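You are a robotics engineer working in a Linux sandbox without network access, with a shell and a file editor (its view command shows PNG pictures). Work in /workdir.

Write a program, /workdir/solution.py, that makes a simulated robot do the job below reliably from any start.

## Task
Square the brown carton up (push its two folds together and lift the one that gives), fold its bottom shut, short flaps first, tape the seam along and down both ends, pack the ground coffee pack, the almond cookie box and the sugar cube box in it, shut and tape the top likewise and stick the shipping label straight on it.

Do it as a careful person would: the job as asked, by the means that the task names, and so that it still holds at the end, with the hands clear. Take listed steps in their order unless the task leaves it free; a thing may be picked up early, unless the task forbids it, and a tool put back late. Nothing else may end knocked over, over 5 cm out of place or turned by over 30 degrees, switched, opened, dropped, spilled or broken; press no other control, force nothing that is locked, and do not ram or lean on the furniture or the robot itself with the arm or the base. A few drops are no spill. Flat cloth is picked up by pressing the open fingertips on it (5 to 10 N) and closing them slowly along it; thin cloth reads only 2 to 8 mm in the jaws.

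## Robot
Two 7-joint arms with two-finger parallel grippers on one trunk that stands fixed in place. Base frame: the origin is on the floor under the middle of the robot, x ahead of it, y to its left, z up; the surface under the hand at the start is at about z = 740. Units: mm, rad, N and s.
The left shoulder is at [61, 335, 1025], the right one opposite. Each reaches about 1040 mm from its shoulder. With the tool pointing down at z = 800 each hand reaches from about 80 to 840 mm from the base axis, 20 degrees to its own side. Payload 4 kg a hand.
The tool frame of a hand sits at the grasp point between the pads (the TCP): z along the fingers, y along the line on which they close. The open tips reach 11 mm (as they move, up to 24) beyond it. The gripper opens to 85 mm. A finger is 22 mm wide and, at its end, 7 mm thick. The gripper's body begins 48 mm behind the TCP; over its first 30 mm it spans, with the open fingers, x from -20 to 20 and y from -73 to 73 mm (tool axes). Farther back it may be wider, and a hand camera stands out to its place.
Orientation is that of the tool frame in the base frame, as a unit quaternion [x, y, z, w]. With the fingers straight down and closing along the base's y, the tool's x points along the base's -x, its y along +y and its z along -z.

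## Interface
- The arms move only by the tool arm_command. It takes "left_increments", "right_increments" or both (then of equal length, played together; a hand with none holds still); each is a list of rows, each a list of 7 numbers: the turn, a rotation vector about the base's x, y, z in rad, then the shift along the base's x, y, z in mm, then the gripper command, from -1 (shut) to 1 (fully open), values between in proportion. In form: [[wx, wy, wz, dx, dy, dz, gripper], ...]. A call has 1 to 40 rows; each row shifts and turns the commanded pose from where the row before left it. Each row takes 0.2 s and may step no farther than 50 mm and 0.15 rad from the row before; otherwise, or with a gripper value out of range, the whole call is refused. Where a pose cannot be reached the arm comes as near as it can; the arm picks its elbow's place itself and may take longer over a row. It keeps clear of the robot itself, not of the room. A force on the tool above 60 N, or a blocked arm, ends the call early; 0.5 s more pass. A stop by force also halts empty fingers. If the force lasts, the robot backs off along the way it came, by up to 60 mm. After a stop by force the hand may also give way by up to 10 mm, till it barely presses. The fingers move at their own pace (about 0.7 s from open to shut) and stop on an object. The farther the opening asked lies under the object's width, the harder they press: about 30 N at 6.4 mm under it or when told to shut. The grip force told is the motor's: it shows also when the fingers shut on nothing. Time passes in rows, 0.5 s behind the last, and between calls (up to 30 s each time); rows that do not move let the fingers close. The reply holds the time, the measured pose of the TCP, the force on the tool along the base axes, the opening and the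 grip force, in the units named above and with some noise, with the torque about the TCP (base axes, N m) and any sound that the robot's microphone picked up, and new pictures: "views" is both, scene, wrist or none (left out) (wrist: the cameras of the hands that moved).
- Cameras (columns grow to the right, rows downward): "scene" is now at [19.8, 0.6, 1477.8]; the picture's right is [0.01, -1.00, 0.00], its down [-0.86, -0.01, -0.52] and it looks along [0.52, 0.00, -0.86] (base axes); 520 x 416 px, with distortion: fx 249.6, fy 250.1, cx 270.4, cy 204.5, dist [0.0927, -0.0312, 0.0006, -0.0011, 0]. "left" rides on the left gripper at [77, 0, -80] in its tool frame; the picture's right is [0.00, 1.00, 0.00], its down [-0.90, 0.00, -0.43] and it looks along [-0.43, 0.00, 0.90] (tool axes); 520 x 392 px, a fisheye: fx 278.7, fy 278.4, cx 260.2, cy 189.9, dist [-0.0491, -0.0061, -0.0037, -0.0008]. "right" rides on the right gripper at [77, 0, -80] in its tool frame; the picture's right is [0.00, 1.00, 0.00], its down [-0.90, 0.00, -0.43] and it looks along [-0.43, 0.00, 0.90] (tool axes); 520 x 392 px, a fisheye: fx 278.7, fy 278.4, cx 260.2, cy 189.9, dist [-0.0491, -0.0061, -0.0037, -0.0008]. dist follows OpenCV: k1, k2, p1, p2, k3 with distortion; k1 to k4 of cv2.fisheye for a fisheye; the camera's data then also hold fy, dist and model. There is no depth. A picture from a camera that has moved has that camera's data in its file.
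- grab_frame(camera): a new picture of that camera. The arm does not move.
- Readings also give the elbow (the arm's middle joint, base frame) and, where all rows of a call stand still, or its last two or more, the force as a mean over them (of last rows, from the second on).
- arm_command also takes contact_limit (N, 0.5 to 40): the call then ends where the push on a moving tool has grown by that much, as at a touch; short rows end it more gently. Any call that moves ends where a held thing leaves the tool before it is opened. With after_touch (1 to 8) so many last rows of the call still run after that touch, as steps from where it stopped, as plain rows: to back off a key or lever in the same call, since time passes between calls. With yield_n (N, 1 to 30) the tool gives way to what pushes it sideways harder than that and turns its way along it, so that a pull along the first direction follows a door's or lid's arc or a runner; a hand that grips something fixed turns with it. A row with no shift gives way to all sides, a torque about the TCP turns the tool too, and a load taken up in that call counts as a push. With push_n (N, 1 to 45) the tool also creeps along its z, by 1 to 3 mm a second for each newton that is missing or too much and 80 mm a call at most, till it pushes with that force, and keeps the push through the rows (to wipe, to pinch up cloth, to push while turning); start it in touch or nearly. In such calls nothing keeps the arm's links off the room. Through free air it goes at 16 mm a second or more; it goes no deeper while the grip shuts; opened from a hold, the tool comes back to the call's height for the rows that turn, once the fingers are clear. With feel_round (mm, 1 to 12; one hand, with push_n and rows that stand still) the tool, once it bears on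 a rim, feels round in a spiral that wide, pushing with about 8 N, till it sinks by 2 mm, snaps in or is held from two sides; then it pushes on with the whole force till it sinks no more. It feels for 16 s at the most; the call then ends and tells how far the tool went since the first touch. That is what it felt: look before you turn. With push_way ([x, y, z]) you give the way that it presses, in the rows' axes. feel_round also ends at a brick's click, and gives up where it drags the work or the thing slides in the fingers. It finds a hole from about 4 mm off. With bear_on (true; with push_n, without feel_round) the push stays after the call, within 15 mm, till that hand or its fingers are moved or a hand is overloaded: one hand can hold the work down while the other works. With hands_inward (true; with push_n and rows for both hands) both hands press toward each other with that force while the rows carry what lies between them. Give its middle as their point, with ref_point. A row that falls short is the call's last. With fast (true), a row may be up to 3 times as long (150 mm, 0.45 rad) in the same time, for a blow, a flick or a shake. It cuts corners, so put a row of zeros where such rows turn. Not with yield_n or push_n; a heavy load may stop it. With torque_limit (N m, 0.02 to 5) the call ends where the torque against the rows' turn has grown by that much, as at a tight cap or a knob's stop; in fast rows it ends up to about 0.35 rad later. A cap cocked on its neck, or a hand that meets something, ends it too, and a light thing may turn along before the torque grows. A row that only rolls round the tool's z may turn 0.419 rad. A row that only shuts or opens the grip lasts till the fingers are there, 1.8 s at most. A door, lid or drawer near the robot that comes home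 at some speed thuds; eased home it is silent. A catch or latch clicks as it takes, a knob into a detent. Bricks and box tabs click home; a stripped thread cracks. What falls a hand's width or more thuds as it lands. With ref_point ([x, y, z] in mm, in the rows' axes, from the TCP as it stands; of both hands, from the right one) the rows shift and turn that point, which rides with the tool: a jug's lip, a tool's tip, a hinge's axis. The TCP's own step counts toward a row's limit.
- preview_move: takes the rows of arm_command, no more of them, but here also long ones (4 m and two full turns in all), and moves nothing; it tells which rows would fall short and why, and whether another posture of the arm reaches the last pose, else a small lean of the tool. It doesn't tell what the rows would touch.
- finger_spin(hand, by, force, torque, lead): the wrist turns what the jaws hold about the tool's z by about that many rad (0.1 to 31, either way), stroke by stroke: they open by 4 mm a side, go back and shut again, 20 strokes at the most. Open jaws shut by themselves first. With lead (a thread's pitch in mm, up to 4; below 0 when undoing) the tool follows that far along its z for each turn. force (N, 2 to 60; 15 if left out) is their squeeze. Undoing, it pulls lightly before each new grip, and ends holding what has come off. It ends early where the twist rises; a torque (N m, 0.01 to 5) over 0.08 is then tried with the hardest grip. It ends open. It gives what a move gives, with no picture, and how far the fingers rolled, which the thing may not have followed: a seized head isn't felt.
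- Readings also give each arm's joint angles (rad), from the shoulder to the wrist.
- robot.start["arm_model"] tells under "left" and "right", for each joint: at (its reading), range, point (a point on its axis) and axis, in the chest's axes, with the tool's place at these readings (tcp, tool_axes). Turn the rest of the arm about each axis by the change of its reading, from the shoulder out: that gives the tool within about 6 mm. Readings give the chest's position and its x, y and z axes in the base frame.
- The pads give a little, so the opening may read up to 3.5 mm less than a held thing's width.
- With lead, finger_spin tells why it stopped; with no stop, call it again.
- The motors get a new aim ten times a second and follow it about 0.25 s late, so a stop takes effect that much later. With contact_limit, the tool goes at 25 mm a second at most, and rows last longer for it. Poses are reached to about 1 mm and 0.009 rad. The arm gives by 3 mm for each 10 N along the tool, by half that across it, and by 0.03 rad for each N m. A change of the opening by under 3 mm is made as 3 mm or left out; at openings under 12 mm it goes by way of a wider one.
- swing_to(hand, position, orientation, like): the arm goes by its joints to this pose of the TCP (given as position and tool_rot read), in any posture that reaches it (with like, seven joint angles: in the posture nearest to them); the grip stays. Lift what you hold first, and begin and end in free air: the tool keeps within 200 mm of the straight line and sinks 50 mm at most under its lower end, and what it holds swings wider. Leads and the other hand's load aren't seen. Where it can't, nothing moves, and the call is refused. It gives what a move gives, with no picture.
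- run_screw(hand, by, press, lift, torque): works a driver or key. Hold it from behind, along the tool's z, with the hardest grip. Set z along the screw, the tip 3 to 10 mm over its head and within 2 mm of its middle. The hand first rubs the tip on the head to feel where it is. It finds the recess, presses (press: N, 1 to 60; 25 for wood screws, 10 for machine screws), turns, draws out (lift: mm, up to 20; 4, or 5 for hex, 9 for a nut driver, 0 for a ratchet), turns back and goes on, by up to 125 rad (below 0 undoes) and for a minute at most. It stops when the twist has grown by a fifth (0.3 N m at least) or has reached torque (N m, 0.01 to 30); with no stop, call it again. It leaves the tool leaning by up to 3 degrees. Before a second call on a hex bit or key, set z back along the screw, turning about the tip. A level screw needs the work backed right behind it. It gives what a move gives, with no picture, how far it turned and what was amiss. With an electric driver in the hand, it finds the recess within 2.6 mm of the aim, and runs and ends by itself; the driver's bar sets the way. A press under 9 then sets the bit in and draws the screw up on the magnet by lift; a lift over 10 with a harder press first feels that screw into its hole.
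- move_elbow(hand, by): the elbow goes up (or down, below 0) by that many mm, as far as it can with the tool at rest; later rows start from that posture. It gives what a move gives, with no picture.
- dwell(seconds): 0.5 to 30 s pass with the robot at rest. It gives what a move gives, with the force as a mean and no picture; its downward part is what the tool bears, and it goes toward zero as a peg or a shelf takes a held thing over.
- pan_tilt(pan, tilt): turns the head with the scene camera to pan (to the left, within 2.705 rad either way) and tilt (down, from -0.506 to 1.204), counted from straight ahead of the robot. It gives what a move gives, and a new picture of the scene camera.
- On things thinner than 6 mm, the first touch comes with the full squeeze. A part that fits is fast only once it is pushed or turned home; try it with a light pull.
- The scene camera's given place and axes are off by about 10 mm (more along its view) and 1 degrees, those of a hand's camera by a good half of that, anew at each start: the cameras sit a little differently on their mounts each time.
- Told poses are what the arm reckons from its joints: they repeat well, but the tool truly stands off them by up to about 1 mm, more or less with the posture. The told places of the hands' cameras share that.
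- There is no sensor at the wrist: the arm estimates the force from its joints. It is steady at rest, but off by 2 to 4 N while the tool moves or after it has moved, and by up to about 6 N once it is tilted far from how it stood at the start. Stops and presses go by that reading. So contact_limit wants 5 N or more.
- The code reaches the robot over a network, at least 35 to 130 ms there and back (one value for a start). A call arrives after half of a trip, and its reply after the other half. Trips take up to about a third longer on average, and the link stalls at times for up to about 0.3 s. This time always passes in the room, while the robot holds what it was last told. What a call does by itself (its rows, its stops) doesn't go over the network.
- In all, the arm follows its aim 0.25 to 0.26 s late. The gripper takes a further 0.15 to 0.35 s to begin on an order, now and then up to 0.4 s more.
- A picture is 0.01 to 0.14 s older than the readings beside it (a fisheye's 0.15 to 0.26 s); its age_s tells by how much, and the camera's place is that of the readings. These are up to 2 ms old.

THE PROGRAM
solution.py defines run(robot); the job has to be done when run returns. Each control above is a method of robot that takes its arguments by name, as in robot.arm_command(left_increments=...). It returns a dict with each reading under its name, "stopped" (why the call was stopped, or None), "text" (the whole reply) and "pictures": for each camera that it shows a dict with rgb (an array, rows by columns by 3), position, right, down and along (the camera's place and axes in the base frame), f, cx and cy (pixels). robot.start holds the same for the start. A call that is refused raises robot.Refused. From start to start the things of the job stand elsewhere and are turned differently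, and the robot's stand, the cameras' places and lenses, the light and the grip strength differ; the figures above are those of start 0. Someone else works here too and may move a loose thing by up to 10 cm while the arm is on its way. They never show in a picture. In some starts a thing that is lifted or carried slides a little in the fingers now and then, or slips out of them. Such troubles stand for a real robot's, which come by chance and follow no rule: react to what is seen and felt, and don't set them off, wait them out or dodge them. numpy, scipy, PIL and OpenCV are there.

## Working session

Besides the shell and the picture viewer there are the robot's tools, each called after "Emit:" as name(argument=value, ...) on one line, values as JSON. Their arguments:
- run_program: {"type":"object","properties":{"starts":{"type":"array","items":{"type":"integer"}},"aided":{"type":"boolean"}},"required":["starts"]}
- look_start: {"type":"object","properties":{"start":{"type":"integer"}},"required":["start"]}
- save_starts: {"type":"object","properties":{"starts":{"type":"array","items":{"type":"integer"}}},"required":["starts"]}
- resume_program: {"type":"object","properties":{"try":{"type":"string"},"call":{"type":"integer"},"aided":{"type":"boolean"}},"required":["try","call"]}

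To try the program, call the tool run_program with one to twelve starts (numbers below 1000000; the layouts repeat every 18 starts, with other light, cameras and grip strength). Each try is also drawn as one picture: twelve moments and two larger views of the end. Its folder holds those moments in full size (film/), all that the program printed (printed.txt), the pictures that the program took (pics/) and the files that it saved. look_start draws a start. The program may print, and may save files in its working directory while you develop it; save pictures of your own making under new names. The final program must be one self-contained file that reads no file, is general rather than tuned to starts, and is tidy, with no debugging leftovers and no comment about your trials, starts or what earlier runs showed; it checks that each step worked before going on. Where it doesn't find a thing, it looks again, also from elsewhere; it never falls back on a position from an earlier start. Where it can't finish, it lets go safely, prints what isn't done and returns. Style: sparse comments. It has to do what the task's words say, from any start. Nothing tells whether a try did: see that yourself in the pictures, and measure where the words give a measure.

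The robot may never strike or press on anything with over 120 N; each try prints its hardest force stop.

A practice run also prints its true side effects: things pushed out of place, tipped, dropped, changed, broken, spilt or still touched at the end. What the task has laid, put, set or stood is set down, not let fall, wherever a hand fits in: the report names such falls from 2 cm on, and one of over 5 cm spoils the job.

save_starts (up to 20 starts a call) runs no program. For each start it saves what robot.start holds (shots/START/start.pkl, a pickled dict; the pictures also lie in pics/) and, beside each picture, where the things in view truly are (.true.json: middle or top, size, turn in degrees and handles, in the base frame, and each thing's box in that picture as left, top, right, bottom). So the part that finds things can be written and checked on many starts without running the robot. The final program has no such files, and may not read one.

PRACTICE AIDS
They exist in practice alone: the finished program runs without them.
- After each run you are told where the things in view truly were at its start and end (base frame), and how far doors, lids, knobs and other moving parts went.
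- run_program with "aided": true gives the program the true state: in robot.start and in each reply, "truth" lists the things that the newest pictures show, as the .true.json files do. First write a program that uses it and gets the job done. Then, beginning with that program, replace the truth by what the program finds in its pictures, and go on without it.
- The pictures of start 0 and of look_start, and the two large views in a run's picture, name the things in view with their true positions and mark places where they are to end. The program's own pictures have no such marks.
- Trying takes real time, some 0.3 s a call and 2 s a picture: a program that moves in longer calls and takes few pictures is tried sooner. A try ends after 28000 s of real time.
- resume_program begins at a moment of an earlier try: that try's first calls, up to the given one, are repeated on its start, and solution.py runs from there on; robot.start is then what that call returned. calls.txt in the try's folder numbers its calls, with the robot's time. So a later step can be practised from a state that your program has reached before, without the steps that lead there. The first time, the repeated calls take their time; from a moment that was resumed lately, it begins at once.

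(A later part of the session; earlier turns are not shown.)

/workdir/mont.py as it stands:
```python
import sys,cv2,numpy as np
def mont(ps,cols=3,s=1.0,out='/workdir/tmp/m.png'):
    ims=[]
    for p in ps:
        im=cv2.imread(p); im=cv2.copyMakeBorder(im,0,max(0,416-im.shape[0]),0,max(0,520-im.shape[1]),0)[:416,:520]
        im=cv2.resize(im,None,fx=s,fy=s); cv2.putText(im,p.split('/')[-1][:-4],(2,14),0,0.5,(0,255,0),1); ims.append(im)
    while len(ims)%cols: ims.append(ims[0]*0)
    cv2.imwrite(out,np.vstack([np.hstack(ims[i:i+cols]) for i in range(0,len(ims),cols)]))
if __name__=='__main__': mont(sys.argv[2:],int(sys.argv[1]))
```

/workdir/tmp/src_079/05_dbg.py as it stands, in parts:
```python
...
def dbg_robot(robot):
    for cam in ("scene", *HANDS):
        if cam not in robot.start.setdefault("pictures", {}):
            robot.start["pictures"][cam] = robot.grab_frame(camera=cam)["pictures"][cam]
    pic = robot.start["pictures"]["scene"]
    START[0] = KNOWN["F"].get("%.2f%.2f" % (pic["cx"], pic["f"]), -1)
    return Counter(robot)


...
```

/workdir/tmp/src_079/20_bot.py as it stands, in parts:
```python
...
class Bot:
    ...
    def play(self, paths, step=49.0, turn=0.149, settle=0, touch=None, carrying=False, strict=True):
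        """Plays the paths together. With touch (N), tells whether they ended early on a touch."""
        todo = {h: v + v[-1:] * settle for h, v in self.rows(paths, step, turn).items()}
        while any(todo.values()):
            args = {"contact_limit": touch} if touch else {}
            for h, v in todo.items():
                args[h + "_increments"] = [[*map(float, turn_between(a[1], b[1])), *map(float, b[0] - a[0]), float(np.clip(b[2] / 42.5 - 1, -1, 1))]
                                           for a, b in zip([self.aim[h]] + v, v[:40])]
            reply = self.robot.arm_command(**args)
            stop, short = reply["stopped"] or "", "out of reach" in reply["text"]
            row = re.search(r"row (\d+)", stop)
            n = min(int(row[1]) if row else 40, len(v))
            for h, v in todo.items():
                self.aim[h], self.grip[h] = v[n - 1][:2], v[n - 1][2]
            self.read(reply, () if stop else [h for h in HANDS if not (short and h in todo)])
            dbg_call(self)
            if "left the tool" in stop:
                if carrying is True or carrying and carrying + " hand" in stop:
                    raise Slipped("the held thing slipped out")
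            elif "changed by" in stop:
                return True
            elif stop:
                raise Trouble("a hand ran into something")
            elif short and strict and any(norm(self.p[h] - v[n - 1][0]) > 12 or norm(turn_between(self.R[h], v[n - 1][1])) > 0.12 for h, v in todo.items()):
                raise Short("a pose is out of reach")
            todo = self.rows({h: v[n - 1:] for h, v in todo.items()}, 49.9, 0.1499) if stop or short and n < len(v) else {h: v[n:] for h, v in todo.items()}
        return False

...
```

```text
truly, at the start (base frame, mm): brown carton middle [429.0, -149.0, 742.0], turned -76.0 degrees; ground coffee pack middle [433.0, 23.0, 760.0], turned -11.0 degrees; brown carton inside top [386.0, -159.0, 813.0], turned -76.0 degrees; almond cookie box middle [487.0, 151.0, 759.0], turned -131.0 degrees; sugar cube box middle [725.0, -33.0, 755.0], turned -152.0 degrees; shipping label middle [697.0, 102.0, 815.0], turned -77.0 degrees; brown carton back top flap middle [546.0, -265.0, 751.0], turned to 0.0 degrees (shut 90.0, open 0.0); brown carton back wall middle [462.0, -285.0, 751.0], turned to 178.0 degrees (shut 90.0, open 0.0); red tape gun middle [514.0, -463.0, 769.0], turned 6.0 degrees; brown carton back bottom flap middle [378.0, -305.0, 751.0], turned to 0.0 degrees (shut 90.0, open 0.0); brown carton front top flap middle [513.0, -129.0, 742.0], turned to 0.0 degrees (shut 90.0, open 0.0); brown carton left top flap middle [502.0, -100.0, 748.0], turned to 0.0 degrees (shut 90.0, open 0.0); brown carton left wall middle [422.0, -120.0, 748.0], turned to 2.0 degrees (shut 90.0, open 0.0); carton leaflet middle [842.0, -355.0, 873.0], turned -78.0 degrees; brown carton front bottom flap middle [345.0, -169.0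, 742.0], turned to 0.0 degrees (shut 90.0, open 0.0); brown carton left bottom flap middle [342.0, -139.0, 748.0], turned to 0.0 degrees (shut 90.0, open 0.0)
truly, at the end (base frame, mm): brown carton middle [490.0, -146.0, 792.0], turned 5.0 degrees; shipping label middle [493.0, -182.0, 845.0], turned -86.0 degrees; red tape gun middle [518.0, -467.0, 769.0], turned 6.0 degrees; brown carton back top flap middle [504.0, -253.0, 843.0], turned to 90.1 degrees (shut 90.0, open 0.0); brown carton back wall middle [507.0, -289.0, 792.0], turned to 92.0 degrees (shut 90.0, open 0.0); brown carton left top flap middle [432.0, -222.0, 839.0], turned to 89.9 degrees (shut 90.0, open 0.0); brown carton right top flap middle [564.0, -213.0, 839.0], turned to 89.9 degrees (shut 90.0, open 0.0); brown carton left wall middle [397.0, -226.0, 792.0], turned to 88.0 degrees (shut 90.0, open 0.0); brown carton front top flap middle [493.0, -182.0, 843.0], turned to 90.2 degrees (shut 90.0, open 0.0); red napkin middle [702.0, 321.0, 748.0], its own corners [[672.0, 448.0, 741.0], [741.0, 266.0, 754.0], [719.0, 368.0, 755.0], [830.0, 315.0, 749.0]], 36% lying open; brown carton right wall middle [600.0, -209.0, 792.0], turned to 88.0 degrees (shut 90.0, open 0.0)
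truly, parts that move: brown carton back top flap turns from 90 (shut) to 0 (open) degrees: 0 at the start, -78.5 to 90.3 on the way, 90.1 at the end; brown carton back wall turns from 90 (shut) to 0 (open) degrees: 178 at the start, 50.9 to 178 on the way, 92 at the end; brown carton back bottom flap turns from 90 (shut) to 0 (open) degrees: 0 at the start, -45.4 to 90.3 on the way, 90 at the end; brown carton front top flap turns from 90 (shut) to 0 (open) degrees: 0 at the start, -75.4 to 90.3 on the way, 90.2 at the end; brown carton left top flap turns from 90 (shut) to 0 (open) degrees: 0 at the start, 0 to 109.2 on the way, 89.9 at the end; brown carton left wall turns from 90 (shut) to 0 (open) degrees: 2 at the start, 2 to 129.1 on the way, 88 at the end; brown carton front bottom flap turns from 90 (shut) to 0 (open) degrees: 0 at the start, -35.4 to 90.9 on the way, 90 at the end; brown carton left bottom flap turns from 90 (shut) to 0 (open) degrees: 0 at the start, 0 to 110.2 on the way, 89.7 at the end

start 340: the program ran to its end; ended at 1145 s after 534 calls; force stops 0; side effects: none; picture: runs/079_start340/film.png
truly, at the start (base frame, mm): brown carton middle [450.0, -195.0, 742.0], turned -90.0 degrees; ground coffee pack middle [385.0, -15.0, 760.0], turned 2.0 degrees; brown carton inside top [405.0, -195.0, 813.0], turned -90.0 degrees; almond cookie box middle [519.0, -40.0, 759.0], turned 159.0 degrees; sugar cube box middle [519.0, 96.0, 755.0], turned 44.0 degrees; shipping label middle [625.0, 25.0, 815.0], turned -90.0 degrees; label feeder middle [655.0, 25.0, 777.0], turned -90.0 degrees; brown carton back top flap middle [536.0, -335.0, 751.0], turned to 0.0 degrees (shut 90.0, open 0.0); brown carton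 back wall middle [450.0, -335.0, 751.0], turned to 178.0 degrees (shut 90.0, open 0.0); brown carton left wall middle [450.0, -165.0, 748.0], turned to 2.0 degrees (shut 90.0, open 0.0); brown carton back bottom flap middle [364.0, -335.0, 751.0], turned to 0.0 degrees (shut 90.0, open 0.0); brown carton left top flap middle [533.0, -165.0, 748.0], turned to 0.0 degrees (shut 90.0, open 0.0); brown carton left bottom flap middle [368.0, -165.0, 748.0], turned to 0.0 degrees (shut 90.0, open 0.0); red tape gun middle [494.0, -568.0, 769.0], turned 5.0 degrees; brown carton front top flap middle [536.0, -195.0, 742.0], turned to 0.0 degrees (shut 90.0, open 0.0); brown carton front bottom flap middle [364.0, -195.0, 742.0], turned to 0.0 degrees (shut 90.0, open 0.0)
truly, at the end (base frame, mm): brown carton middle [496.0, -189.0, 792.0], turned 13.0 degrees; shipping label middle [508.0, -223.0, 845.0], turned -76.0 degrees; brown carton back top flap middle [527.0, -292.0, 843.0], turned to 90.0 degrees (shut 90.0, open 0.0); red tape gun middle [521.0, -566.0, 769.0], turned 7.0 degrees; brown carton left top flap middle [451.0, -272.0, 839.0], turned to 89.8 degrees (shut 90.0, open 0.0); brown carton back wall middle [535.0, -327.0, 792.0], turned to 92.4 degrees (shut 90.0, open 0.0); brown carton left wall middle [417.0, -282.0, 792.0], turned to 87.6 degrees (shut 90.0, open 0.0); brown carton front top flap middle [505.0, -223.0, 843.0], turned to 90.1 degrees (shut 90.0, open 0.0); brown carton right top flap middle [580.0, -244.0, 839.0], turned to 89.8 degrees (shut 90.0, open 0.0); red napkin middle [652.0, 271.0, 748.0], its own corners [[622.0, 398.0, 741.0], [691.0, 216.0, 754.0], [669.0, 318.0, 755.0], [780.0, 265.0, 749.0]], 36% lying open; brown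 carton right wall middle [615.0, -234.0, 792.0], turned to 87.6 degrees (shut 90.0, open 0.0)
truly, parts that move: brown carton back top flap turns from 90 (shut) to 0 (open) degrees: 0 at the start, -73.8 to 90.3 on the way, 90 at the end; brown carton back wall turns from 90 (shut) to 0 (open) degrees: 178 at the start, 51.1 to 178 on the way, 92.4 at the end; brown carton left wall turns from 90 (shut) to 0 (open) degrees: 2 at the start, 2 to 128.9 on the way, 87.6 at the end; brown carton back bottom flap turns from 90 (shut) to 0 (open) degrees: 0 at the start, -29.1 to 90.3 on the way, 90 at the end; brown carton left top flap turns from 90 (shut) to 0 (open) degrees: 0 at the start, 0 to 106.9 on the way, 89.8 at the end; brown carton left bottom flap turns from 90 (shut) to 0 (open) degrees: 0 at the start, 0 to 116 on the way, 89.7 at the end; brown carton front top flap turns from 90 (shut) to 0 (open) degrees: 0 at the start, -75.8 to 90.3 on the way, 90.1 at the end; brown carton front bottom flap turns from 90 (shut) to 0 (open) degrees: 0 at the start, -48.5 to 90.3 on the way, 90 at the end
The taping was broken off: the held thing slipped out.
The taping was broken off: the held thing slipped out.
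The taping was broken off: the held thing slipped out.
The taping was broken off: a pose is out of reach.

start 341: the program ran to its end; ended at 615 s after 293 calls; force stops 0; side effects: gp gun on the floor; picture: runs/079_start341/film.png
truly, at the start (base frame, mm): brown carton middle [429.0, -206.0, 742.0], turned -78.0 degrees; ground coffee pack middle [367.0, -19.0, 760.0], turned 30.0 degrees; brown carton inside top [386.0, -215.0, 813.0], turned -78.0 degrees; almond cookie box middle [366.0, 93.0, 759.0], turned -13.0 degrees; sugar cube box middle [514.0, 24.0, 755.0], turned -113.0 degrees; shipping label middle [653.0, 36.0, 815.0], turned -88.0 degrees; brown carton back wall middle [458.0, -343.0, 751.0], turned to 178.0 degrees (shut 90.0, open 0.0); brown carton back top flap middle [542.0, -325.0, 751.0], turned to 0.0 degrees (shut 90.0, open 0.0); brown carton left wall middle [423.0, -176.0, 748.0], turned to 2.0 degrees (shut 90.0, open 0.0); brown carton back bottom flap middle [373.0, -360.0, 751.0], turned to 0.0 degrees (shut 90.0, open 0.0); brown carton front top flap middle [514.0, -188.0, 742.0], turned to 0.0 degrees (shut 90.0, open 0.0); brown carton left top flap middle [504.0, -159.0, 748.0], turned to 0.0 degrees (shut 90.0, open 0.0); brown carton front bottom flap middle [345.0, -223.0, 742.0], turned to 0.0 degrees (shut 90.0, open 0.0); brown carton left bottom flap middle [343.0, -193.0, 748.0], turned to 0.0 degrees (shut 90.0, open 0.0); label feeder middle [683.0, 37.0, 777.0], turned -88.0 degrees; red tape gun middle [532.0, -533.0, 769.0], turned 13.0 degrees
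truly, at the end (base frame, mm): brown carton middle [478.0, -175.0, 792.0], turned 14.0 degrees; sugar cube box middle [533.0, -234.0, 802.0], turned -76.0 degrees; shipping label middle [653.0, 36.0, 815.0], turned -88.0 degrees; brown carton back top flap middle [513.0, -285.0, 865.0], turned to 52.2 degrees (shut 90.0, open 0.0); brown carton left top flap middle [434.0, -258.0, 840.0], turned to 88.7 degrees (shut 90.0, open 0.0); brown carton back wall middle [520.0, -313.0, 792.0], turned to 92.8 degrees (shut 90.0, open 0.0); brown carton left wall middle [400.0, -269.0, 792.0], turned to 87.2 degrees (shut 90.0, open 0.0); brown carton front top flap middle [485.0, -202.0, 865.0], turned to 52.7 degrees (shut 90.0, open 0.0); brown carton right top flap middle [563.0, -229.0, 840.0], turned to 88.7 degrees (shut 90.0, open 0.0); red napkin middle [652.0, 271.0, 748.0], its own corners [[622.0, 398.0, 741.0], [691.0, 216.0, 754.0], [669.0, 318.0, 755.0], [780.0, 265.0, 749.0]], 36% lying open; brown carton right wall middle [598.0, -219.0, 792.0], turned to 87.2 degrees (shut 90.0, open 0.0)
truly, parts that move: brown carton back wall turns from 90 (shut) to 0 (open) degrees: 178 at the start, 51 to 178 on the way, 92.8 at the end; brown carton back top flap turns from 90 (shut) to 0 (open) degrees: 0 at the start, -75.1 to 89.4 on the way, 52.2 at the end; brown carton left wall turns from 90 (shut) to 0 (open) degrees: 2 at the start, 2 to 129 on the way, 87.2 at the end; brown carton back bottom flap turns from 90 (shut) to 0 (open) degrees: 0 at the start, -39.3 to 90.3 on the way, 90 at the end; brown carton front top flap turns from 90 (shut) to 0 (open) degrees: 0 at the start, -79.1 to 90 on the way, 52.7 at the end; brown carton left top flap turns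 from 90 (shut) to 0 (open) degrees: 0 at the start, 0 to 106.9 on the way, 88.7 at the end; brown carton front bottom flap turns from 90 (shut) to 0 (open) degrees: 0 at the start, -42.4 to 90.5 on the way, 90 at the end; brown carton left bottom flap turns from 90 (shut) to 0 (open) degrees: 0 at the start, 0 to 116.1 on the way, 89.7 at the end
The taping was broken off: the tape gun doesn't meet the carton.
Stopped: the tape gun isn't to be found. Not done: taping the top, labelling.

start 342: the program ran to its end; ended at 735 s after 348 calls; force stops 0; side effects: none; picture: runs/079_start342/film.png
truly, at the start (base frame, mm): brown carton middle [360.0, -152.0, 742.0], turned -106.0 degrees; ground coffee pack middle [356.0, 32.0, 760.0], turned 5.0 degrees; brown carton inside top [317.0, -140.0, 813.0], turned -106.0 degrees; almond cookie box middle [275.0, 252.0, 759.0], turned -153.0 degrees; sugar cube box middle [463.0, 172.0, 755.0], turned 114.0 degrees; shipping label middle [531.0, 31.0, 815.0], turned -93.0 degrees; brown carton left top flap middle [447.0, -147.0, 748.0], turned to 0.0 degrees (shut 90.0, open 0.0); brown carton front top flap middle [442.0, -177.0, 742.0], turned to 0.0 degrees (shut 90.0, open 0.0); red napkin middle [552.0, 371.0, 748.0], its own corners [[522.0, 498.0, 741.0], [591.0, 316.0, 754.0], [569.0, 418.0, 755.0], [680.0, 365.0, 749.0]], 36% lying open; label feeder middle [561.0, 29.0, 777.0], turned -93.0 degrees; brown carton back top flap middle [403.0, -311.0, 751.0], turned to 0.0 degrees (shut 90.0, open 0.0); brown carton left wall middle [368.0, -123.0, 748.0], turned to 2.0 degrees (shut 90.0, open 0.0); brown carton back wall middle [320.0, -287.0, 751.0], turned to 178.0 degrees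 (shut 90.0, open 0.0); carton leaflet middle [785.0, -183.0, 873.0], turned -91.0 degrees; red tape gun middle [456.0, -470.0, 769.0], turned 5.0 degrees; brown carton left bottom flap middle [289.0, -100.0, 748.0], turned to 0.0 degrees (shut 90.0, open 0.0)
truly, at the end (base frame, mm): brown carton middle [467.0, -153.0, 792.0], turned 19.0 degrees; shipping label middle [484.0, -186.0, 845.0], turned -72.0 degrees; red tape gun middle [452.0, -471.0, 769.0], turned 4.0 degrees; red napkin middle [552.0, 371.0, 748.0], its own corners [[522.0, 498.0, 741.0], [591.0, 316.0, 754.0], [569.0, 418.0, 755.0], [680.0, 365.0, 749.0]], 36% lying open; brown carton back top flap middle [508.0, -252.0, 843.0], turned to 90.0 degrees (shut 90.0, open 0.0); brown carton left top flap middle [430.0, -240.0, 839.0], turned to 89.9 degrees (shut 90.0, open 0.0); brown carton back wall middle [520.0, -286.0, 792.0], turned to 92.7 degrees (shut 90.0, open 0.0); brown carton left wall middle [397.0, -253.0, 792.0], turned to 87.3 degrees (shut 90.0, open 0.0); brown carton front top flap middle [478.0, -186.0, 843.0], turned to 90.2 degrees (shut 90.0, open 0.0); brown carton right top flap middle [556.0, -199.0, 839.0], turned to 89.9 degrees (shut 90.0, open 0.0); brown carton right wall middle [589.0, -186.0, 792.0], turned to 87.3 degrees (shut 90.0, open 0.0)
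truly, parts that move: brown carton left top flap turns from 90 (shut) to 0 (open) degrees: 0 at the start, 0 to 107 on the way, 89.9 at the end; brown carton front top flap turns from 90 (shut) to 0 (open) degrees: 0 at the start, -78.4 to 90.3 on the way, 90.2 at the end; brown carton back top flap turns from 90 (shut) to 0 (open) degrees: 0 at the start, -76 to 90.3 on the way, 90 at the end; brown carton left wall turns from 90 (shut) to 0 (open) degrees: 2 at the start, 2 to 128.6 on the way, 87.3 at the end; brown carton back wall turns from 90 (shut) to 0 (open) degrees: 178 at the start, 51.4 to 178 on the way, 92.7 at the end; brown carton left bottom flap turns from 90 (shut) to 0 (open) degrees: 0 at the start, 0 to 111.6 on the way, 89.7 at the end; brown carton back bottom flap turns from 90 (shut) to 0 (open) degrees: 0 at the start, -43.6 to 90.3 on the way, 90 at the end; brown carton front bottom flap turns from 90 (shut) to 0 (open) degrees: 0 at the start, -39.3 to 90.9 on the way, 90 at the end

start 343: the program ran to its end; ended at 685 s after 327 calls; force stops 0; side effects: none; picture: runs/079_start343/film.png
truly, at the start (base frame, mm): brown carton middle [518.0, -214.0, 742.0], turned -31.0 degrees; ground coffee pack middle [307.0, -26.0, 760.0], turned -1.0 degrees; brown carton inside top [495.0, -252.0, 813.0], turned -31.0 degrees; almond cookie box middle [290.0, 109.0, 759.0], turned -11.0 degrees; sugar cube box middle [431.0, 22.0, 755.0], turned -124.0 degrees; shipping label middle [582.0, 26.0, 815.0], turned -85.0 degrees; brown carton back bottom flap middle [593.0, -361.0, 751.0], turned to 0.0 degrees (shut 90.0, open 0.0); brown carton back wall middle [638.0, -287.0, 751.0], turned to 178.0 degrees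 (shut 90.0, open 0.0); brown carton front bottom flap middle [473.0, -288.0, 742.0], turned to 0.0 degrees (shut 90.0, open 0.0); brown carton left bottom flap middle [450.0, -269.0, 748.0], turned to 0.0 degrees (shut 90.0, open 0.0); brown carton left wall middle [492.0, -199.0, 748.0], turned to 2.0 degrees (shut 90.0, open 0.0); brown carton back top flap middle [683.0, -214.0, 751.0], turned to 0.0 degrees (shut 90.0, open 0.0); brown carton front top flap middle [563.0, -141.0, 742.0], turned to 0.0 degrees (shut 90.0, open 0.0); brown carton left top flap middle [535.0, -128.0, 748.0], turned to 0.0 degrees (shut 90.0, open 0.0); red tape gun middle [425.0, -581.0, 769.0], turned 6.0 degrees; label feeder middle [612.0, 29.0, 777.0], turned -85.0 degrees
truly, at the end (base frame, mm): brown carton middle [470.0, -136.0, 792.0], turned 15.0 degrees; shipping label middle [486.0, -170.0, 845.0], turned -74.0 degrees; red tape gun middle [424.0, -583.0, 769.0], turned 5.0 degrees; brown carton back top flap middle [504.0, -239.0, 843.0], turned to 90.1 degrees (shut 90.0, open 0.0); brown carton back wall middle [514.0, -273.0, 792.0], turned to 92.7 degrees (shut 90.0, open 0.0); brown carton left top flap middle [428.0, -220.0, 839.0], turned to 89.9 degrees (shut 90.0, open 0.0); red napkin middle [602.0, 271.0, 748.0], its own corners [[572.0, 398.0, 741.0], [641.0, 216.0, 754.0], [619.0, 318.0, 755.0], [730.0, 265.0, 749.0]], 36% lying open; brown carton left wall middle [394.0, -231.0, 792.0], turned to 87.3 degrees (shut 90.0, open 0.0); brown carton front top flap middle [480.0, -171.0, 843.0], turned to 90.2 degrees (shut 90.0, open 0.0); brown carton right top flap middle [556.0, -189.0, 839.0], turned to 89.9 degrees (shut 90.0, open 0.0); brown carton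 right wall middle [590.0, -179.0, 792.0], turned to 87.3 degrees (shut 90.0, open 0.0)
truly, parts that move: brown carton back bottom flap turns from 90 (shut) to 0 (open) degrees: 0 at the start, -32.1 to 90.2 on the way, 90 at the end; brown carton back wall turns from 90 (shut) to 0 (open) degrees: 178 at the start, 51.7 to 178 on the way, 92.7 at the end; brown carton front bottom flap turns from 90 (shut) to 0 (open) degrees: 0 at the start, -46.9 to 90.9 on the way, 90 at the end; brown carton left bottom flap turns from 90 (shut) to 0 (open) degrees: 0 at the start, 0 to 109.9 on the way, 89.7 at the end; brown carton left wall turns from 90 (shut) to 0 (open) degrees: 2 at the start, 2 to 128.4 on the way, 87.3 at the end; brown carton back top flap turns from 90 (shut) to 0 (open) degrees: 0 at the start, -77.4 to 90.3 on the way, 90.1 at the end; brown carton front top flap turns from 90 (shut) to 0 (open) degrees: 0 at the start, -72.3 to 90.3 on the way, 90.2 at the end; brown carton left top flap turns from 90 (shut) to 0 (open) degrees: 0 at the start, 0 to 106.7 on the way, 89.9 at the end

start 344: the program ran to its end; ended at 770 s after 353 calls; force stops 0; side effects: none; picture: runs/079_start344/film.png
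truly, at the start (base frame, mm): brown carton middle [356.0, -51.0, 742.0], turned -92.0 degrees; ground coffee pack middle [312.0, 165.0, 760.0], turned 90.0 degrees; brown carton inside top [311.0, -50.0, 813.0], turned -92.0 degrees; almond cookie box middle [317.0, 297.0, 759.0], turned -21.0 degrees; sugar cube box middle [431.0, 172.0, 755.0], turned -70.0 degrees; shipping label middle [552.0, 194.0, 815.0], turned -81.0 degrees; carton leaflet middle [702.0, -137.0, 873.0], turned -93.0 degrees; brown carton front top flap middle [442.0, -55.0, 742.0], turned to 0.0 degrees (shut 90.0, open 0.0); brown carton left top flap middle [439.0, -24.0, 748.0], turned to 0.0 degrees (shut 90.0, open 0.0); brown carton back top flap middle [437.0, -194.0, 751.0], turned to 0.0 degrees (shut 90.0, open 0.0); label feeder middle [582.0, 199.0, 777.0], turned -81.0 degrees; red napkin middle [553.0, 421.0, 748.0], its own corners [[522.0, 548.0, 741.0], [591.0, 366.0, 754.0], [569.0, 468.0, 755.0], [680.0, 415.0, 749.0]], 36% lying open; brown carton left wall middle [357.0, -21.0, 748.0], turned to 2.0 degrees (shut 90.0, open 0.0); brown carton back wall middle [351.0, -191.0, 751.0], turned to 178.0 degrees (shut 90.0, open 0.0); red tape gun middle [378.0, -360.0, 769.0], turned 0.0 degrees; brown carton left bottom flap middle [275.0, -18.0, 748.0], turned to 0.0 degrees (shut 90.0, open 0.0)
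truly, at the end (base frame, mm): brown carton middle [456.0, -105.0, 792.0], turned 5.0 degrees; shipping label middle [464.0, -140.0, 845.0], turned -86.0 degrees; red tape gun middle [386.0, -359.0, 769.0], turned -2.0 degrees; red napkin middle [553.0, 421.0, 748.0], its own corners [[522.0, 548.0, 741.0], [591.0, 366.0, 754.0], [569.0, 468.0, 755.0], [680.0, 415.0, 749.0]], 36% lying open; brown carton back top flap middle [470.0, -212.0, 843.0], turned to 90.0 degrees (shut 90.0, open 0.0); label feeder middle [582.0, 199.0, 777.0], turned -81.0 degrees; brown carton back wall middle [473.0, -248.0, 792.0], turned to 91.9 degrees (shut 90.0, open 0.0); brown carton left top flap middle [398.0, -181.0, 839.0], turned to 89.9 degrees (shut 90.0, open 0.0); brown carton right top flap middle [530.0, -172.0, 839.0], turned to 89.9 degrees (shut 90.0, open 0.0); brown carton front top flap middle [459.0, -141.0, 843.0], turned to 90.2 degrees (shut 90.0, open 0.0); brown carton left wall middle [363.0, -185.0, 792.0], turned to 88.1 degrees (shut 90.0, open 0.0); brown carton right wall middle [566.0, -168.0, 792.0], turned to 88.1 degrees (shut 90.0, open 0.0)
truly, parts that move: brown carton front top flap turns from 90 (shut) to 0 (open) degrees: 0 at the start, -75.8 to 90.3 on the way, 90.2 at the end; brown carton left top flap turns from 90 (shut) to 0 (open) degrees: 0 at the start, 0 to 107.5 on the way, 89.9 at the end; brown carton back top flap turns from 90 (shut) to 0 (open) degrees: 0 at the start, -78.5 to 90.3 on the way, 90 at the end; brown carton left wall turns from 90 (shut) to 0 (open) degrees: 2 at the start, 2 to 128.8 on the way, 88.1 at the end; brown carton back wall turns from 90 (shut) to 0 (open) degrees: 178 at the start, 51.2 to 178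 on the way, 91.9 at the end; brown carton left bottom flap turns from 90 (shut) to 0 (open) degrees: 0 at the start, 0 to 102.9 on the way, 89.7 at the end; brown carton front bottom flap turns from 90 (shut) to 0 (open) degrees: 0 at the start, -27.8 to 90.8 on the way, 90 at the end; brown carton back bottom flap turns from 90 (shut) to 0 (open) degrees: 0 at the start, -51.1 to 90.3 on the way, 90 at the end

start 345: the program ran to its end; ended at 123 s after 58 calls; force stops 0; side effects: none; picture: runs/079_start345/film.png
truly, at the start (base frame, mm): brown carton middle [433.0, -181.0, 742.0], turned -92.0 degrees; ground coffee pack middle [281.0, -91.0, 760.0], turned -88.0 degrees; brown carton inside top [389.0, -179.0, 813.0], turned -92.0 degrees; almond cookie box middle [325.0, 45.0, 759.0], turned 88.0 degrees; sugar cube box middle [475.0, -22.0, 755.0], turned 176.0 degrees; shipping label middle [567.0, 22.0, 815.0], turned -91.0 degrees; red tape gun middle [419.0, -553.0, 769.0], turned 1.0 degrees; brown carton left bottom flap middle [352.0, -148.0, 748.0], turned to 0.0 degrees (shut 90.0, open 0.0); brown carton back top flap middle [516.0, -323.0, 751.0], turned to 0.0 degrees (shut 90.0, open 0.0); brown carton left wall middle [434.0, -151.0, 748.0], turned to 2.0 degrees (shut 90.0, open 0.0); label feeder middle [597.0, 22.0, 777.0], turned -91.0 degrees; brown carton right wall middle [429.0, -351.0, 744.0], turned to 2.0 degrees (shut 90.0, open 0.0); brown carton back wall middle [429.0, -321.0, 751.0], turned to 178.0 degrees (shut 90.0, open 0.0); brown carton front bottom flap middle [347.0, -178.0, 742.0], turned to 0.0 degrees (shut 90.0, open 0.0); brown carton left top flap middle [516.0, -153.0, 748.0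], turned to 0.0 degrees (shut 90.0, open 0.0); carton leaflet middle [794.0, -332.0, 873.0], turned -77.0 degrees
truly, at the end (base frame, mm): brown carton middle [434.0, -181.0, 742.0], turned -92.0 degrees; ground coffee pack middle [439.0, 121.0, 760.0], turned -70.0 degrees; brown carton inside top [389.0, -179.0, 813.0], turned -92.0 degrees; almond cookie box middle [325.0, 45.0, 759.0], turned 88.0 degrees; sugar cube box middle [447.0, -21.0, 755.0], turned 176.0 degrees; shipping label middle [567.0, 22.0, 815.0], turned -91.0 degrees; red tape gun middle [419.0, -553.0, 769.0], turned 1.0 degrees; brown carton back wall middle [430.0, -321.0, 751.0], turned to 178.0 degrees (shut 90.0, open 0.0); brown carton back top flap middle [516.0, -323.0, 751.0], turned to 0.0 degrees (shut 90.0, open 0.0); red napkin middle [602.0, 271.0, 748.0], its own corners [[572.0, 398.0, 741.0], [641.0, 216.0, 754.0], [619.0, 318.0, 755.0], [730.0, 265.0, 749.0]], 36% lying open; brown carton back bottom flap middle [343.0, -318.0, 751.0], turned to 0.0 degrees (shut 90.0, open 0.0); carton leaflet middle [794.0, -332.0, 873.0], turned -77.0 degrees
truly, parts that move: brown carton left bottom flap turns from 90 (shut) to 0 (open) degrees: 0 at the start, 0 to 0 on the way, 0 at the end; brown carton back top flap turns from 90 (shut) to 0 (open) degrees: 0 at the start, 0 to 0 on the way, 0 at the end; brown carton left wall turns from 90 (shut) to 0 (open) degrees: 2 at the start, 2 to 2 on the way, 2 at the end; brown carton right wall turns from 90 (shut) to 0 (open) degrees: 2 at the start, 2 to 2 on the way, 2 at the end; brown carton back wall turns from 90 (shut) to 0 (open) degrees: 178 at the start, 178 to 178 on the way, 178 at the end; brown carton front bottom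 flap turns from 90 (shut) to 0 (open) degrees: 0 at the start, 0 to 0 on the way, 0 at the end; brown carton left top flap turns from 90 (shut) to 0 (open) degrees: 0 at the start, 0 to 0 on the way, 0 at the end; brown carton front top flap turns from 90 (shut) to 0 (open) degrees: 0 at the start, 0 to 0 on the way, 0 at the end
Stopped: there is no room to set the goods aside. Not done: finding the things, squaring the carton, standing it bottom up, folding the bottom, taping the bottom, turning the carton over, opening the top, packing, folding the top, taping the top, labelling.

start 351: the program ran to its end; ended at 666 s after 325 calls; force stops 0; side effects: none; picture: runs/079_start351/film.png
truly, at the start (base frame, mm): ground coffee pack middle [507.0, 143.0, 760.0], turned -14.0 degrees; brown carton inside top [646.0, -44.0, 813.0], turned -95.0 degrees; almond cookie box middle [483.0, 286.0, 759.0], turned -43.0 degrees; sugar cube box middle [645.0, 192.0, 755.0], turned 104.0 degrees; shipping label middle [757.0, 175.0, 815.0], turned -72.0 degrees; brown carton back bottom flap middle [592.0, -179.0, 751.0], turned to 0.0 degrees (shut 90.0, open 0.0); brown carton back wall middle [678.0, -187.0, 751.0], turned to 178.0 degrees (shut 90.0, open 0.0); brown carton front bottom flap middle [604.0, -40.0, 742.0], turned to 0.0 degrees (shut 90.0, open 0.0); brown carton left bottom flap middle [611.0, -10.0, 748.0], turned to 0.0 degrees (shut 90.0, open 0.0); red tape gun middle [624.0, -421.0, 769.0], turned 2.0 degrees; brown carton back top flap middle [764.0, -195.0, 751.0], turned to 0.0 degrees (shut 90.0, open 0.0); brown carton left wall middle [693.0, -18.0, 748.0], turned to 2.0 degrees (shut 90.0, open 0.0); label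 feeder middle [785.0, 185.0, 777.0], turned -72.0 degrees; brown carton front top flap middle [776.0, -55.0, 742.0], turned to 0.0 degrees (shut 90.0, open 0.0); brown carton left top flap middle [775.0, -25.0, 748.0], turned to 0.0 degrees (shut 90.0, open 0.0); red napkin middle [753.0, 421.0, 748.0], its own corners [[722.0, 548.0, 741.0], [791.0, 366.0, 754.0], [769.0, 468.0, 755.0], [880.0, 415.0, 749.0]], 36% lying open
truly, at the end (base frame, mm): brown carton middle [528.0, -129.0, 792.0], turned 13.0 degrees; shipping label middle [540.0, -163.0, 845.0], turned -78.0 degrees; brown carton back top flap middle [558.0, -233.0, 843.0], turned to 90.1 degrees (shut 90.0, open 0.0); red tape gun middle [626.0, -425.0, 769.0], turned 1.0 degrees; brown carton left top flap middle [482.0, -212.0, 839.0], turned to 89.9 degrees (shut 90.0, open 0.0); brown carton back wall middle [566.0, -267.0, 792.0], turned to 92.7 degrees (shut 90.0, open 0.0); brown carton left wall middle [448.0, -221.0, 792.0], turned to 87.3 degrees (shut 90.0, open 0.0); brown carton front top flap middle [536.0, -164.0, 843.0], turned to 90.2 degrees (shut 90.0, open 0.0); brown carton right top flap middle [612.0, -185.0, 839.0], turned to 89.9 degrees (shut 90.0, open 0.0); red napkin middle [753.0, 421.0, 748.0], its own corners [[722.0, 548.0, 741.0], [791.0, 366.0, 754.0], [769.0, 468.0, 755.0], [880.0, 415.0, 749.0]], 36% lying open
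truly, parts that move: brown carton back bottom flap turns from 90 (shut) to 0 (open) degrees: 0 at the start, -42.7 to 90.3 on the way, 90 at the end; brown carton back wall turns from 90 (shut) to 0 (open) degrees: 178 at the start, 51.1 to 178 on the way, 92.7 at the end; brown carton front bottom flap turns from 90 (shut) to 0 (open) degrees: 0 at the start, -36.5 to 90.3 on the way, 90 at the end; brown carton left bottom flap turns from 90 (shut) to 0 (open) degrees: 0 at the start, 0 to 114.3 on the way, 89.7 at the end; brown carton back top flap turns from 90 (shut) to 0 (open) degrees: 0 at the start, -78.8 to 90.3 on the way, 90.1 at the end; brown carton left wall turns from 90 (shut) to 0 (open) degrees: 2 at the start, 2 to 128.9 on the way, 87.3 at the end; brown carton front top flap turns from 90 (shut) to 0 (open) degrees: 0 at the start, -74.3 to 90.3 on the way, 90.2 at the end; brown carton left top flap turns from 90 (shut) to 0 (open) degrees: 0 at the start, 0 to 108.1 on the way, 89.9 at the end

start 369: the program ran to its end; ended at 664 s after 305 calls; force stops 0; side effects: none; picture: runs/079_start369/film.png
truly, at the start (base frame, mm): ground coffee pack middle [507.0, 143.0, 760.0], turned -14.0 degrees; brown carton inside top [646.0, -44.0, 813.0], turned -95.0 degrees; almond cookie box middle [483.0, 286.0, 759.0], turned -43.0 degrees; sugar cube box middle [645.0, 192.0, 755.0], turned 104.0 degrees; shipping label middle [757.0, 175.0, 815.0], turned -72.0 degrees; brown carton back bottom flap middle [592.0, -179.0, 751.0], turned to 0.0 degrees (shut 90.0, open 0.0); brown carton front bottom flap middle [604.0, -40.0, 742.0], turned to 0.0 degrees (shut 90.0, open 0.0); brown carton left bottom flap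 middle [611.0, -10.0, 748.0], turned to 0.0 degrees (shut 90.0, open 0.0); brown carton back wall middle [678.0, -187.0, 751.0], turned to 178.0 degrees (shut 90.0, open 0.0); label feeder middle [785.0, 185.0, 777.0], turned -72.0 degrees; brown carton left wall middle [693.0, -18.0, 748.0], turned to 2.0 degrees (shut 90.0, open 0.0); red napkin middle [753.0, 421.0, 748.0], its own corners [[722.0, 548.0, 741.0], [791.0, 366.0, 754.0], [769.0, 468.0, 755.0], [880.0, 415.0, 749.0]], 36% lying open; red tape gun middle [624.0, -421.0, 769.0], turned 2.0 degrees; brown carton back top flap middle [764.0, -195.0, 751.0], turned to 0.0 degrees (shut 90.0, open 0.0)
truly, at the end (base frame, mm): brown carton middle [529.0, -135.0, 792.0], turned 14.0 degrees; shipping label middle [541.0, -169.0, 845.0], turned -77.0 degrees; brown carton back top flap middle [561.0, -239.0, 843.0], turned to 90.0 degrees (shut 90.0, open 0.0); brown carton left top flap middle [485.0, -219.0, 839.0], turned to 89.9 degrees (shut 90.0, open 0.0); red tape gun middle [624.0, -424.0, 769.0], turned 2.0 degrees; brown carton back wall middle [570.0, -273.0, 792.0], turned to 92.6 degrees (shut 90.0, open 0.0); brown carton left wall middle [450.0, -229.0, 792.0], turned to 87.4 degrees (shut 90.0, open 0.0); brown carton front top flap middle [537.0, -170.0, 843.0], turned to 90.2 degrees (shut 90.0, open 0.0); brown carton right top flap middle [614.0, -190.0, 839.0], turned to 89.9 degrees (shut 90.0, open 0.0); red napkin middle [753.0, 421.0, 748.0], its own corners [[722.0, 548.0, 741.0], [791.0, 366.0, 754.0], [769.0, 468.0, 755.0], [880.0, 415.0, 749.0]], 36% lying open
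truly, parts that move: brown carton back bottom flap turns from 90 (shut) to 0 (open) degrees: 0 at the start, -40.2 to 90.2 on the way, 90 at the end; brown carton front bottom flap turns from 90 (shut) to 0 (open) degrees: 0 at the start, -37.4 to 90.5 on the way, 90 at the end; brown carton left bottom flap turns from 90 (shut) to 0 (open) degrees: 0 at the start, 0 to 112.6 on the way, 89.7 at the end; brown carton back wall turns from 90 (shut) to 0 (open) degrees: 178 at the start, 51.5 to 178 on the way, 92.6 at the end; brown carton left wall turns from 90 (shut) to 0 (open) degrees: 2 at the start, 2 to 128.5 on the way, 87.4 at the end; brown carton back top flap turns from 90 (shut) to 0 (open) degrees: 0 at the start, -76.4 to 90.3 on the way, 90 at the end; brown carton left top flap turns from 90 (shut) to 0 (open) degrees: 0 at the start, 0 to 108.1 on the way, 89.9 at the end; brown carton front top flap turns from 90 (shut) to 0 (open) degrees: 0 at the start, -77 to 90.3 on the way, 90.2 at the end
```

```bash
cd /workdir; ls runs/079_start341/pics | grep png | sort -V | tail -42 | tr '\n' ' '; echo; sed -n 215,262p runs/079_start341/calls.txt | sed 's/arm_command/a/;s/grab_frame/G/' | tr '\n' ';'; echo; ls runs/079_start341/film; ls runs/079_start340/film; ls runs/079_start345/pics | grep png | sort -V | tr '\n' ' '
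```

```text
192_right.png 198_right.png 204_right.png 205_right.png 207_right.png 213_right.png 219_right.png 220_right.png 222_right.png 229_right.png 234_right.png 235_right.png 237_right.png 243_right.png 252_right.png 258_left.png 260_right.png 266_right.png 273_right.png 291_right.png 295_right.png 297_scene.png 298_scene.png 299_scene.png 300_scene.png 301_scene.png 302_scene.png 303_scene.png 304_scene.png 306_left.png 308_left.png 310_left.png 312_left.png 314_left.png 316_left.png 318_left.png 322_right.png 324_right.png 326_right.png 328_right.png 330_right.png 332_right.png 
215 481.2 s a;216 483.7 s a;217 485.1 s a;218 485.3 s G;219 487.9 s a;220 488.1 s G;221 490.6 s a;222 493.2 s a;223 495.9 s a;224 497.9 s a;225 498.1 s G;226 500.2 s a;227 501.8 s swing_to;228 506.3 s swing_to;229 507.2 s a;230 509.6 s a;231 509.7 s G;232 512.1 s a;233 513.4 s a;234 514.6 s a;235 515.9 s a;236 517.1 s a;237 518.4 s a;238 519.6 s a;239 520.9 s a;240 522.1 s a;241 523.4 s a;242 524.6 s a;243 525.9 s a;244 527.1 s a;245 528.4 s a;246 529.6 s a;247 530.9 s a;248 531.0 s G;249 533.1 s a;250 538.4 s a;251 542.4 s a;252 542.6 s G;253 545.0 s a;254 546.3 s pan_tilt;255 546.5 s G;256 550.8 s pan_tilt;257 550.9 s G;258 555.5 s pan_tilt;259 555.6 s G;260 559.9 s pan_tilt;261 560.1 s G;262 565.4 s a;
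00_0s.png
01_35s.png
02_61s.png
03_112s.png
04_145s.png
05_211s.png
06_269s.png
07_379s.png
08_472s.png
09_551s.png
10_560s.png
11_615s.png
00_0s.png
01_38s.png
02_88s.png
03_156s.png
04_220s.png
05_283s.png
06_395s.png
07_563s.png
08_735s.png
09_844s.png
10_987s.png
11_1145s.png
000_left.png 000_right.png 000_scene.png 007_left.png 008_right.png 009_scene.png 012_left.png 014_left.png 021_left.png 023_left.png 027_right.png 030_right.png 034_left.png 041_left.png 048_left.png 052_right.png 058_right.png 062_left.png 
```

View /workdir/runs/079_start341/film.png

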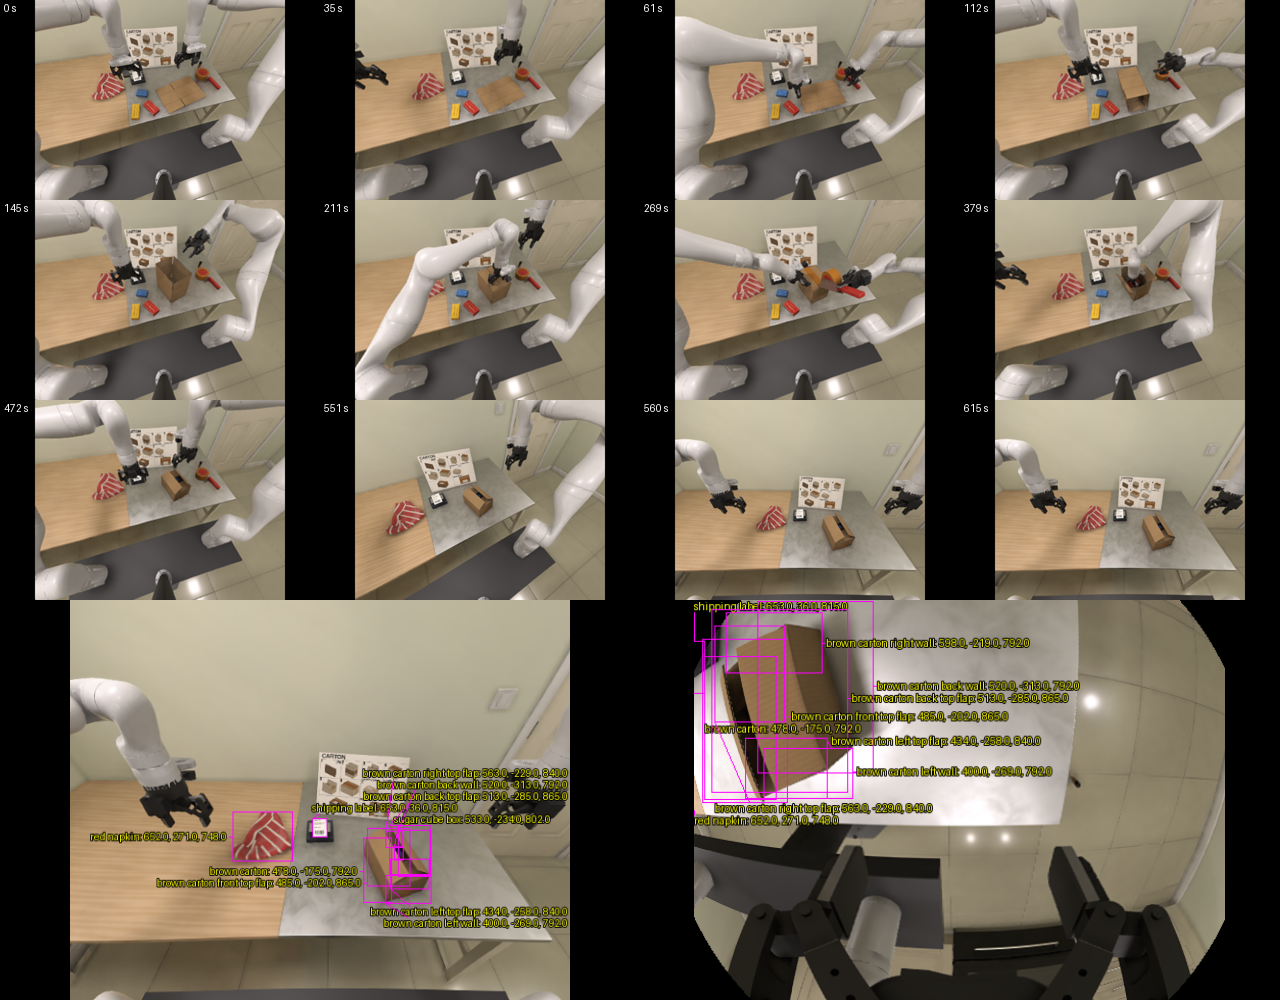

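```bash
cd /workdir && P=runs/079_start341/pics; python3 mont.py 3 $P/260_right.png $P/266_right.png $P/273_right.png; for n in 260 266 273; do cut -c1-150 $P/${n}_right.json; echo; done; for s in 336 337 338 339 340 341 342 343 344 351 369; do echo $s $(grep swing_to runs/079_start$s/calls.txt | awk '{printf "%s(%d) ", $1, $2}'); done;  for s in 324 325 326 327 328 329 330 331 332 334 335; do echo $s $(grep swing_to runs/077_start$s/calls.txt | awk '{printf "%s(%d) ", $1, $2}'); done
```

```text
{"position": [570.2, -540.3, 961.4], "right": [0.1971, -0.9804, 0.0024], "down": [-0.8872, -0.1773, 0.426], "along": [-0.4172, -0.0861, -0.9047], "f":

{"position": [570.9, -541.7, 1000.6], "right": [0.1953, -0.9807, 0.0072], "down": [-0.8833, -0.1727, 0.4357], "along": [-0.4261, -0.0915, -0.9001], "f

{"position": [658.2, -287.0, 915.6], "right": [-0.9447, -0.2543, -0.2073], "down": [-0.069, -0.4635, 0.8834], "along": [-0.3207, 0.8488, 0.4203], "f":

336 3(14) 24(58) 78(189) 173(403) 257(578) 300(663) 336(732)
337 11(25) 49(121) 62(150) 64(157) 149(341) 312(654)
338 43(110) 48(118) 49(124) 64(158) 66(164) 151(350) 274(592) 310(658)
339 43(113) 45(118) 60(148) 283(596) 293(611)
340 3(15) 47(120) 61(155) 85(212) 118(282) 127(301) 143(341) 166(390) 173(413) 194(469) 257(603) 340(769) 396(886) 411(925) 430(960) 453(1003) 495(1085)
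341 44(112) 46(118) 61(150) 97(229) 98(235) 227(501) 228(506)
342 10(24) 21(46) 49(119) 51(132) 64(164) 66(169) 152(353) 281(612) 308(671) 318(687)
343 3(14) 12(33) 59(146) 157(359) 224(494) 287(619) 297(636)
344 7(16) 19(37) 24(43) 54(133) 56(141) 71(174) 92(226) 160(374) 187(432) 211(476) 231(512) 288(646)
351 89(214) 285(594) 321(661)
369 267(590) 303(660)
324 10(24) 21(47) 49(121) 65(155) 169(400) 223(510) 239(554) 357(800) 372(837) 381(855) 418(927)
325 3(14) 12(32) 51(140) 136(327) 152(368) 235(545) 278(634) 288(653)
326 7(15) 19(34) 24(41) 54(123) 56(132) 71(165) 76(181) 141(324) 148(342) 165(387) 171(394) 189(438) 254(562) 334(725) 371(795)
327 3(15) 46(94) 77(170) 79(183) 94(213) 189(413) 312(658) 322(674) 352(727)
328 7(19) 21(42) 51(129) 64(160) 154(364) 330(702)
329 47(114) 69(159) 135(296) 137(301) 153(341) 285(611)
330 3(15) 57(151) 94(235) 149(357) 283(625)
331 9(22) 46(116) 48(127) 61(159) 63(165) 147(351) 270(596) 306(663)
332 2(9) 3(16) 64(160) 281(613) 317(679)
334 9(21) 58(147) 71(179) 73(186) 156(372) 226(523) 281(628) 318(696)
335 54(138) 56(145) 147(345) 264(590) 274(608) 310(676)
```

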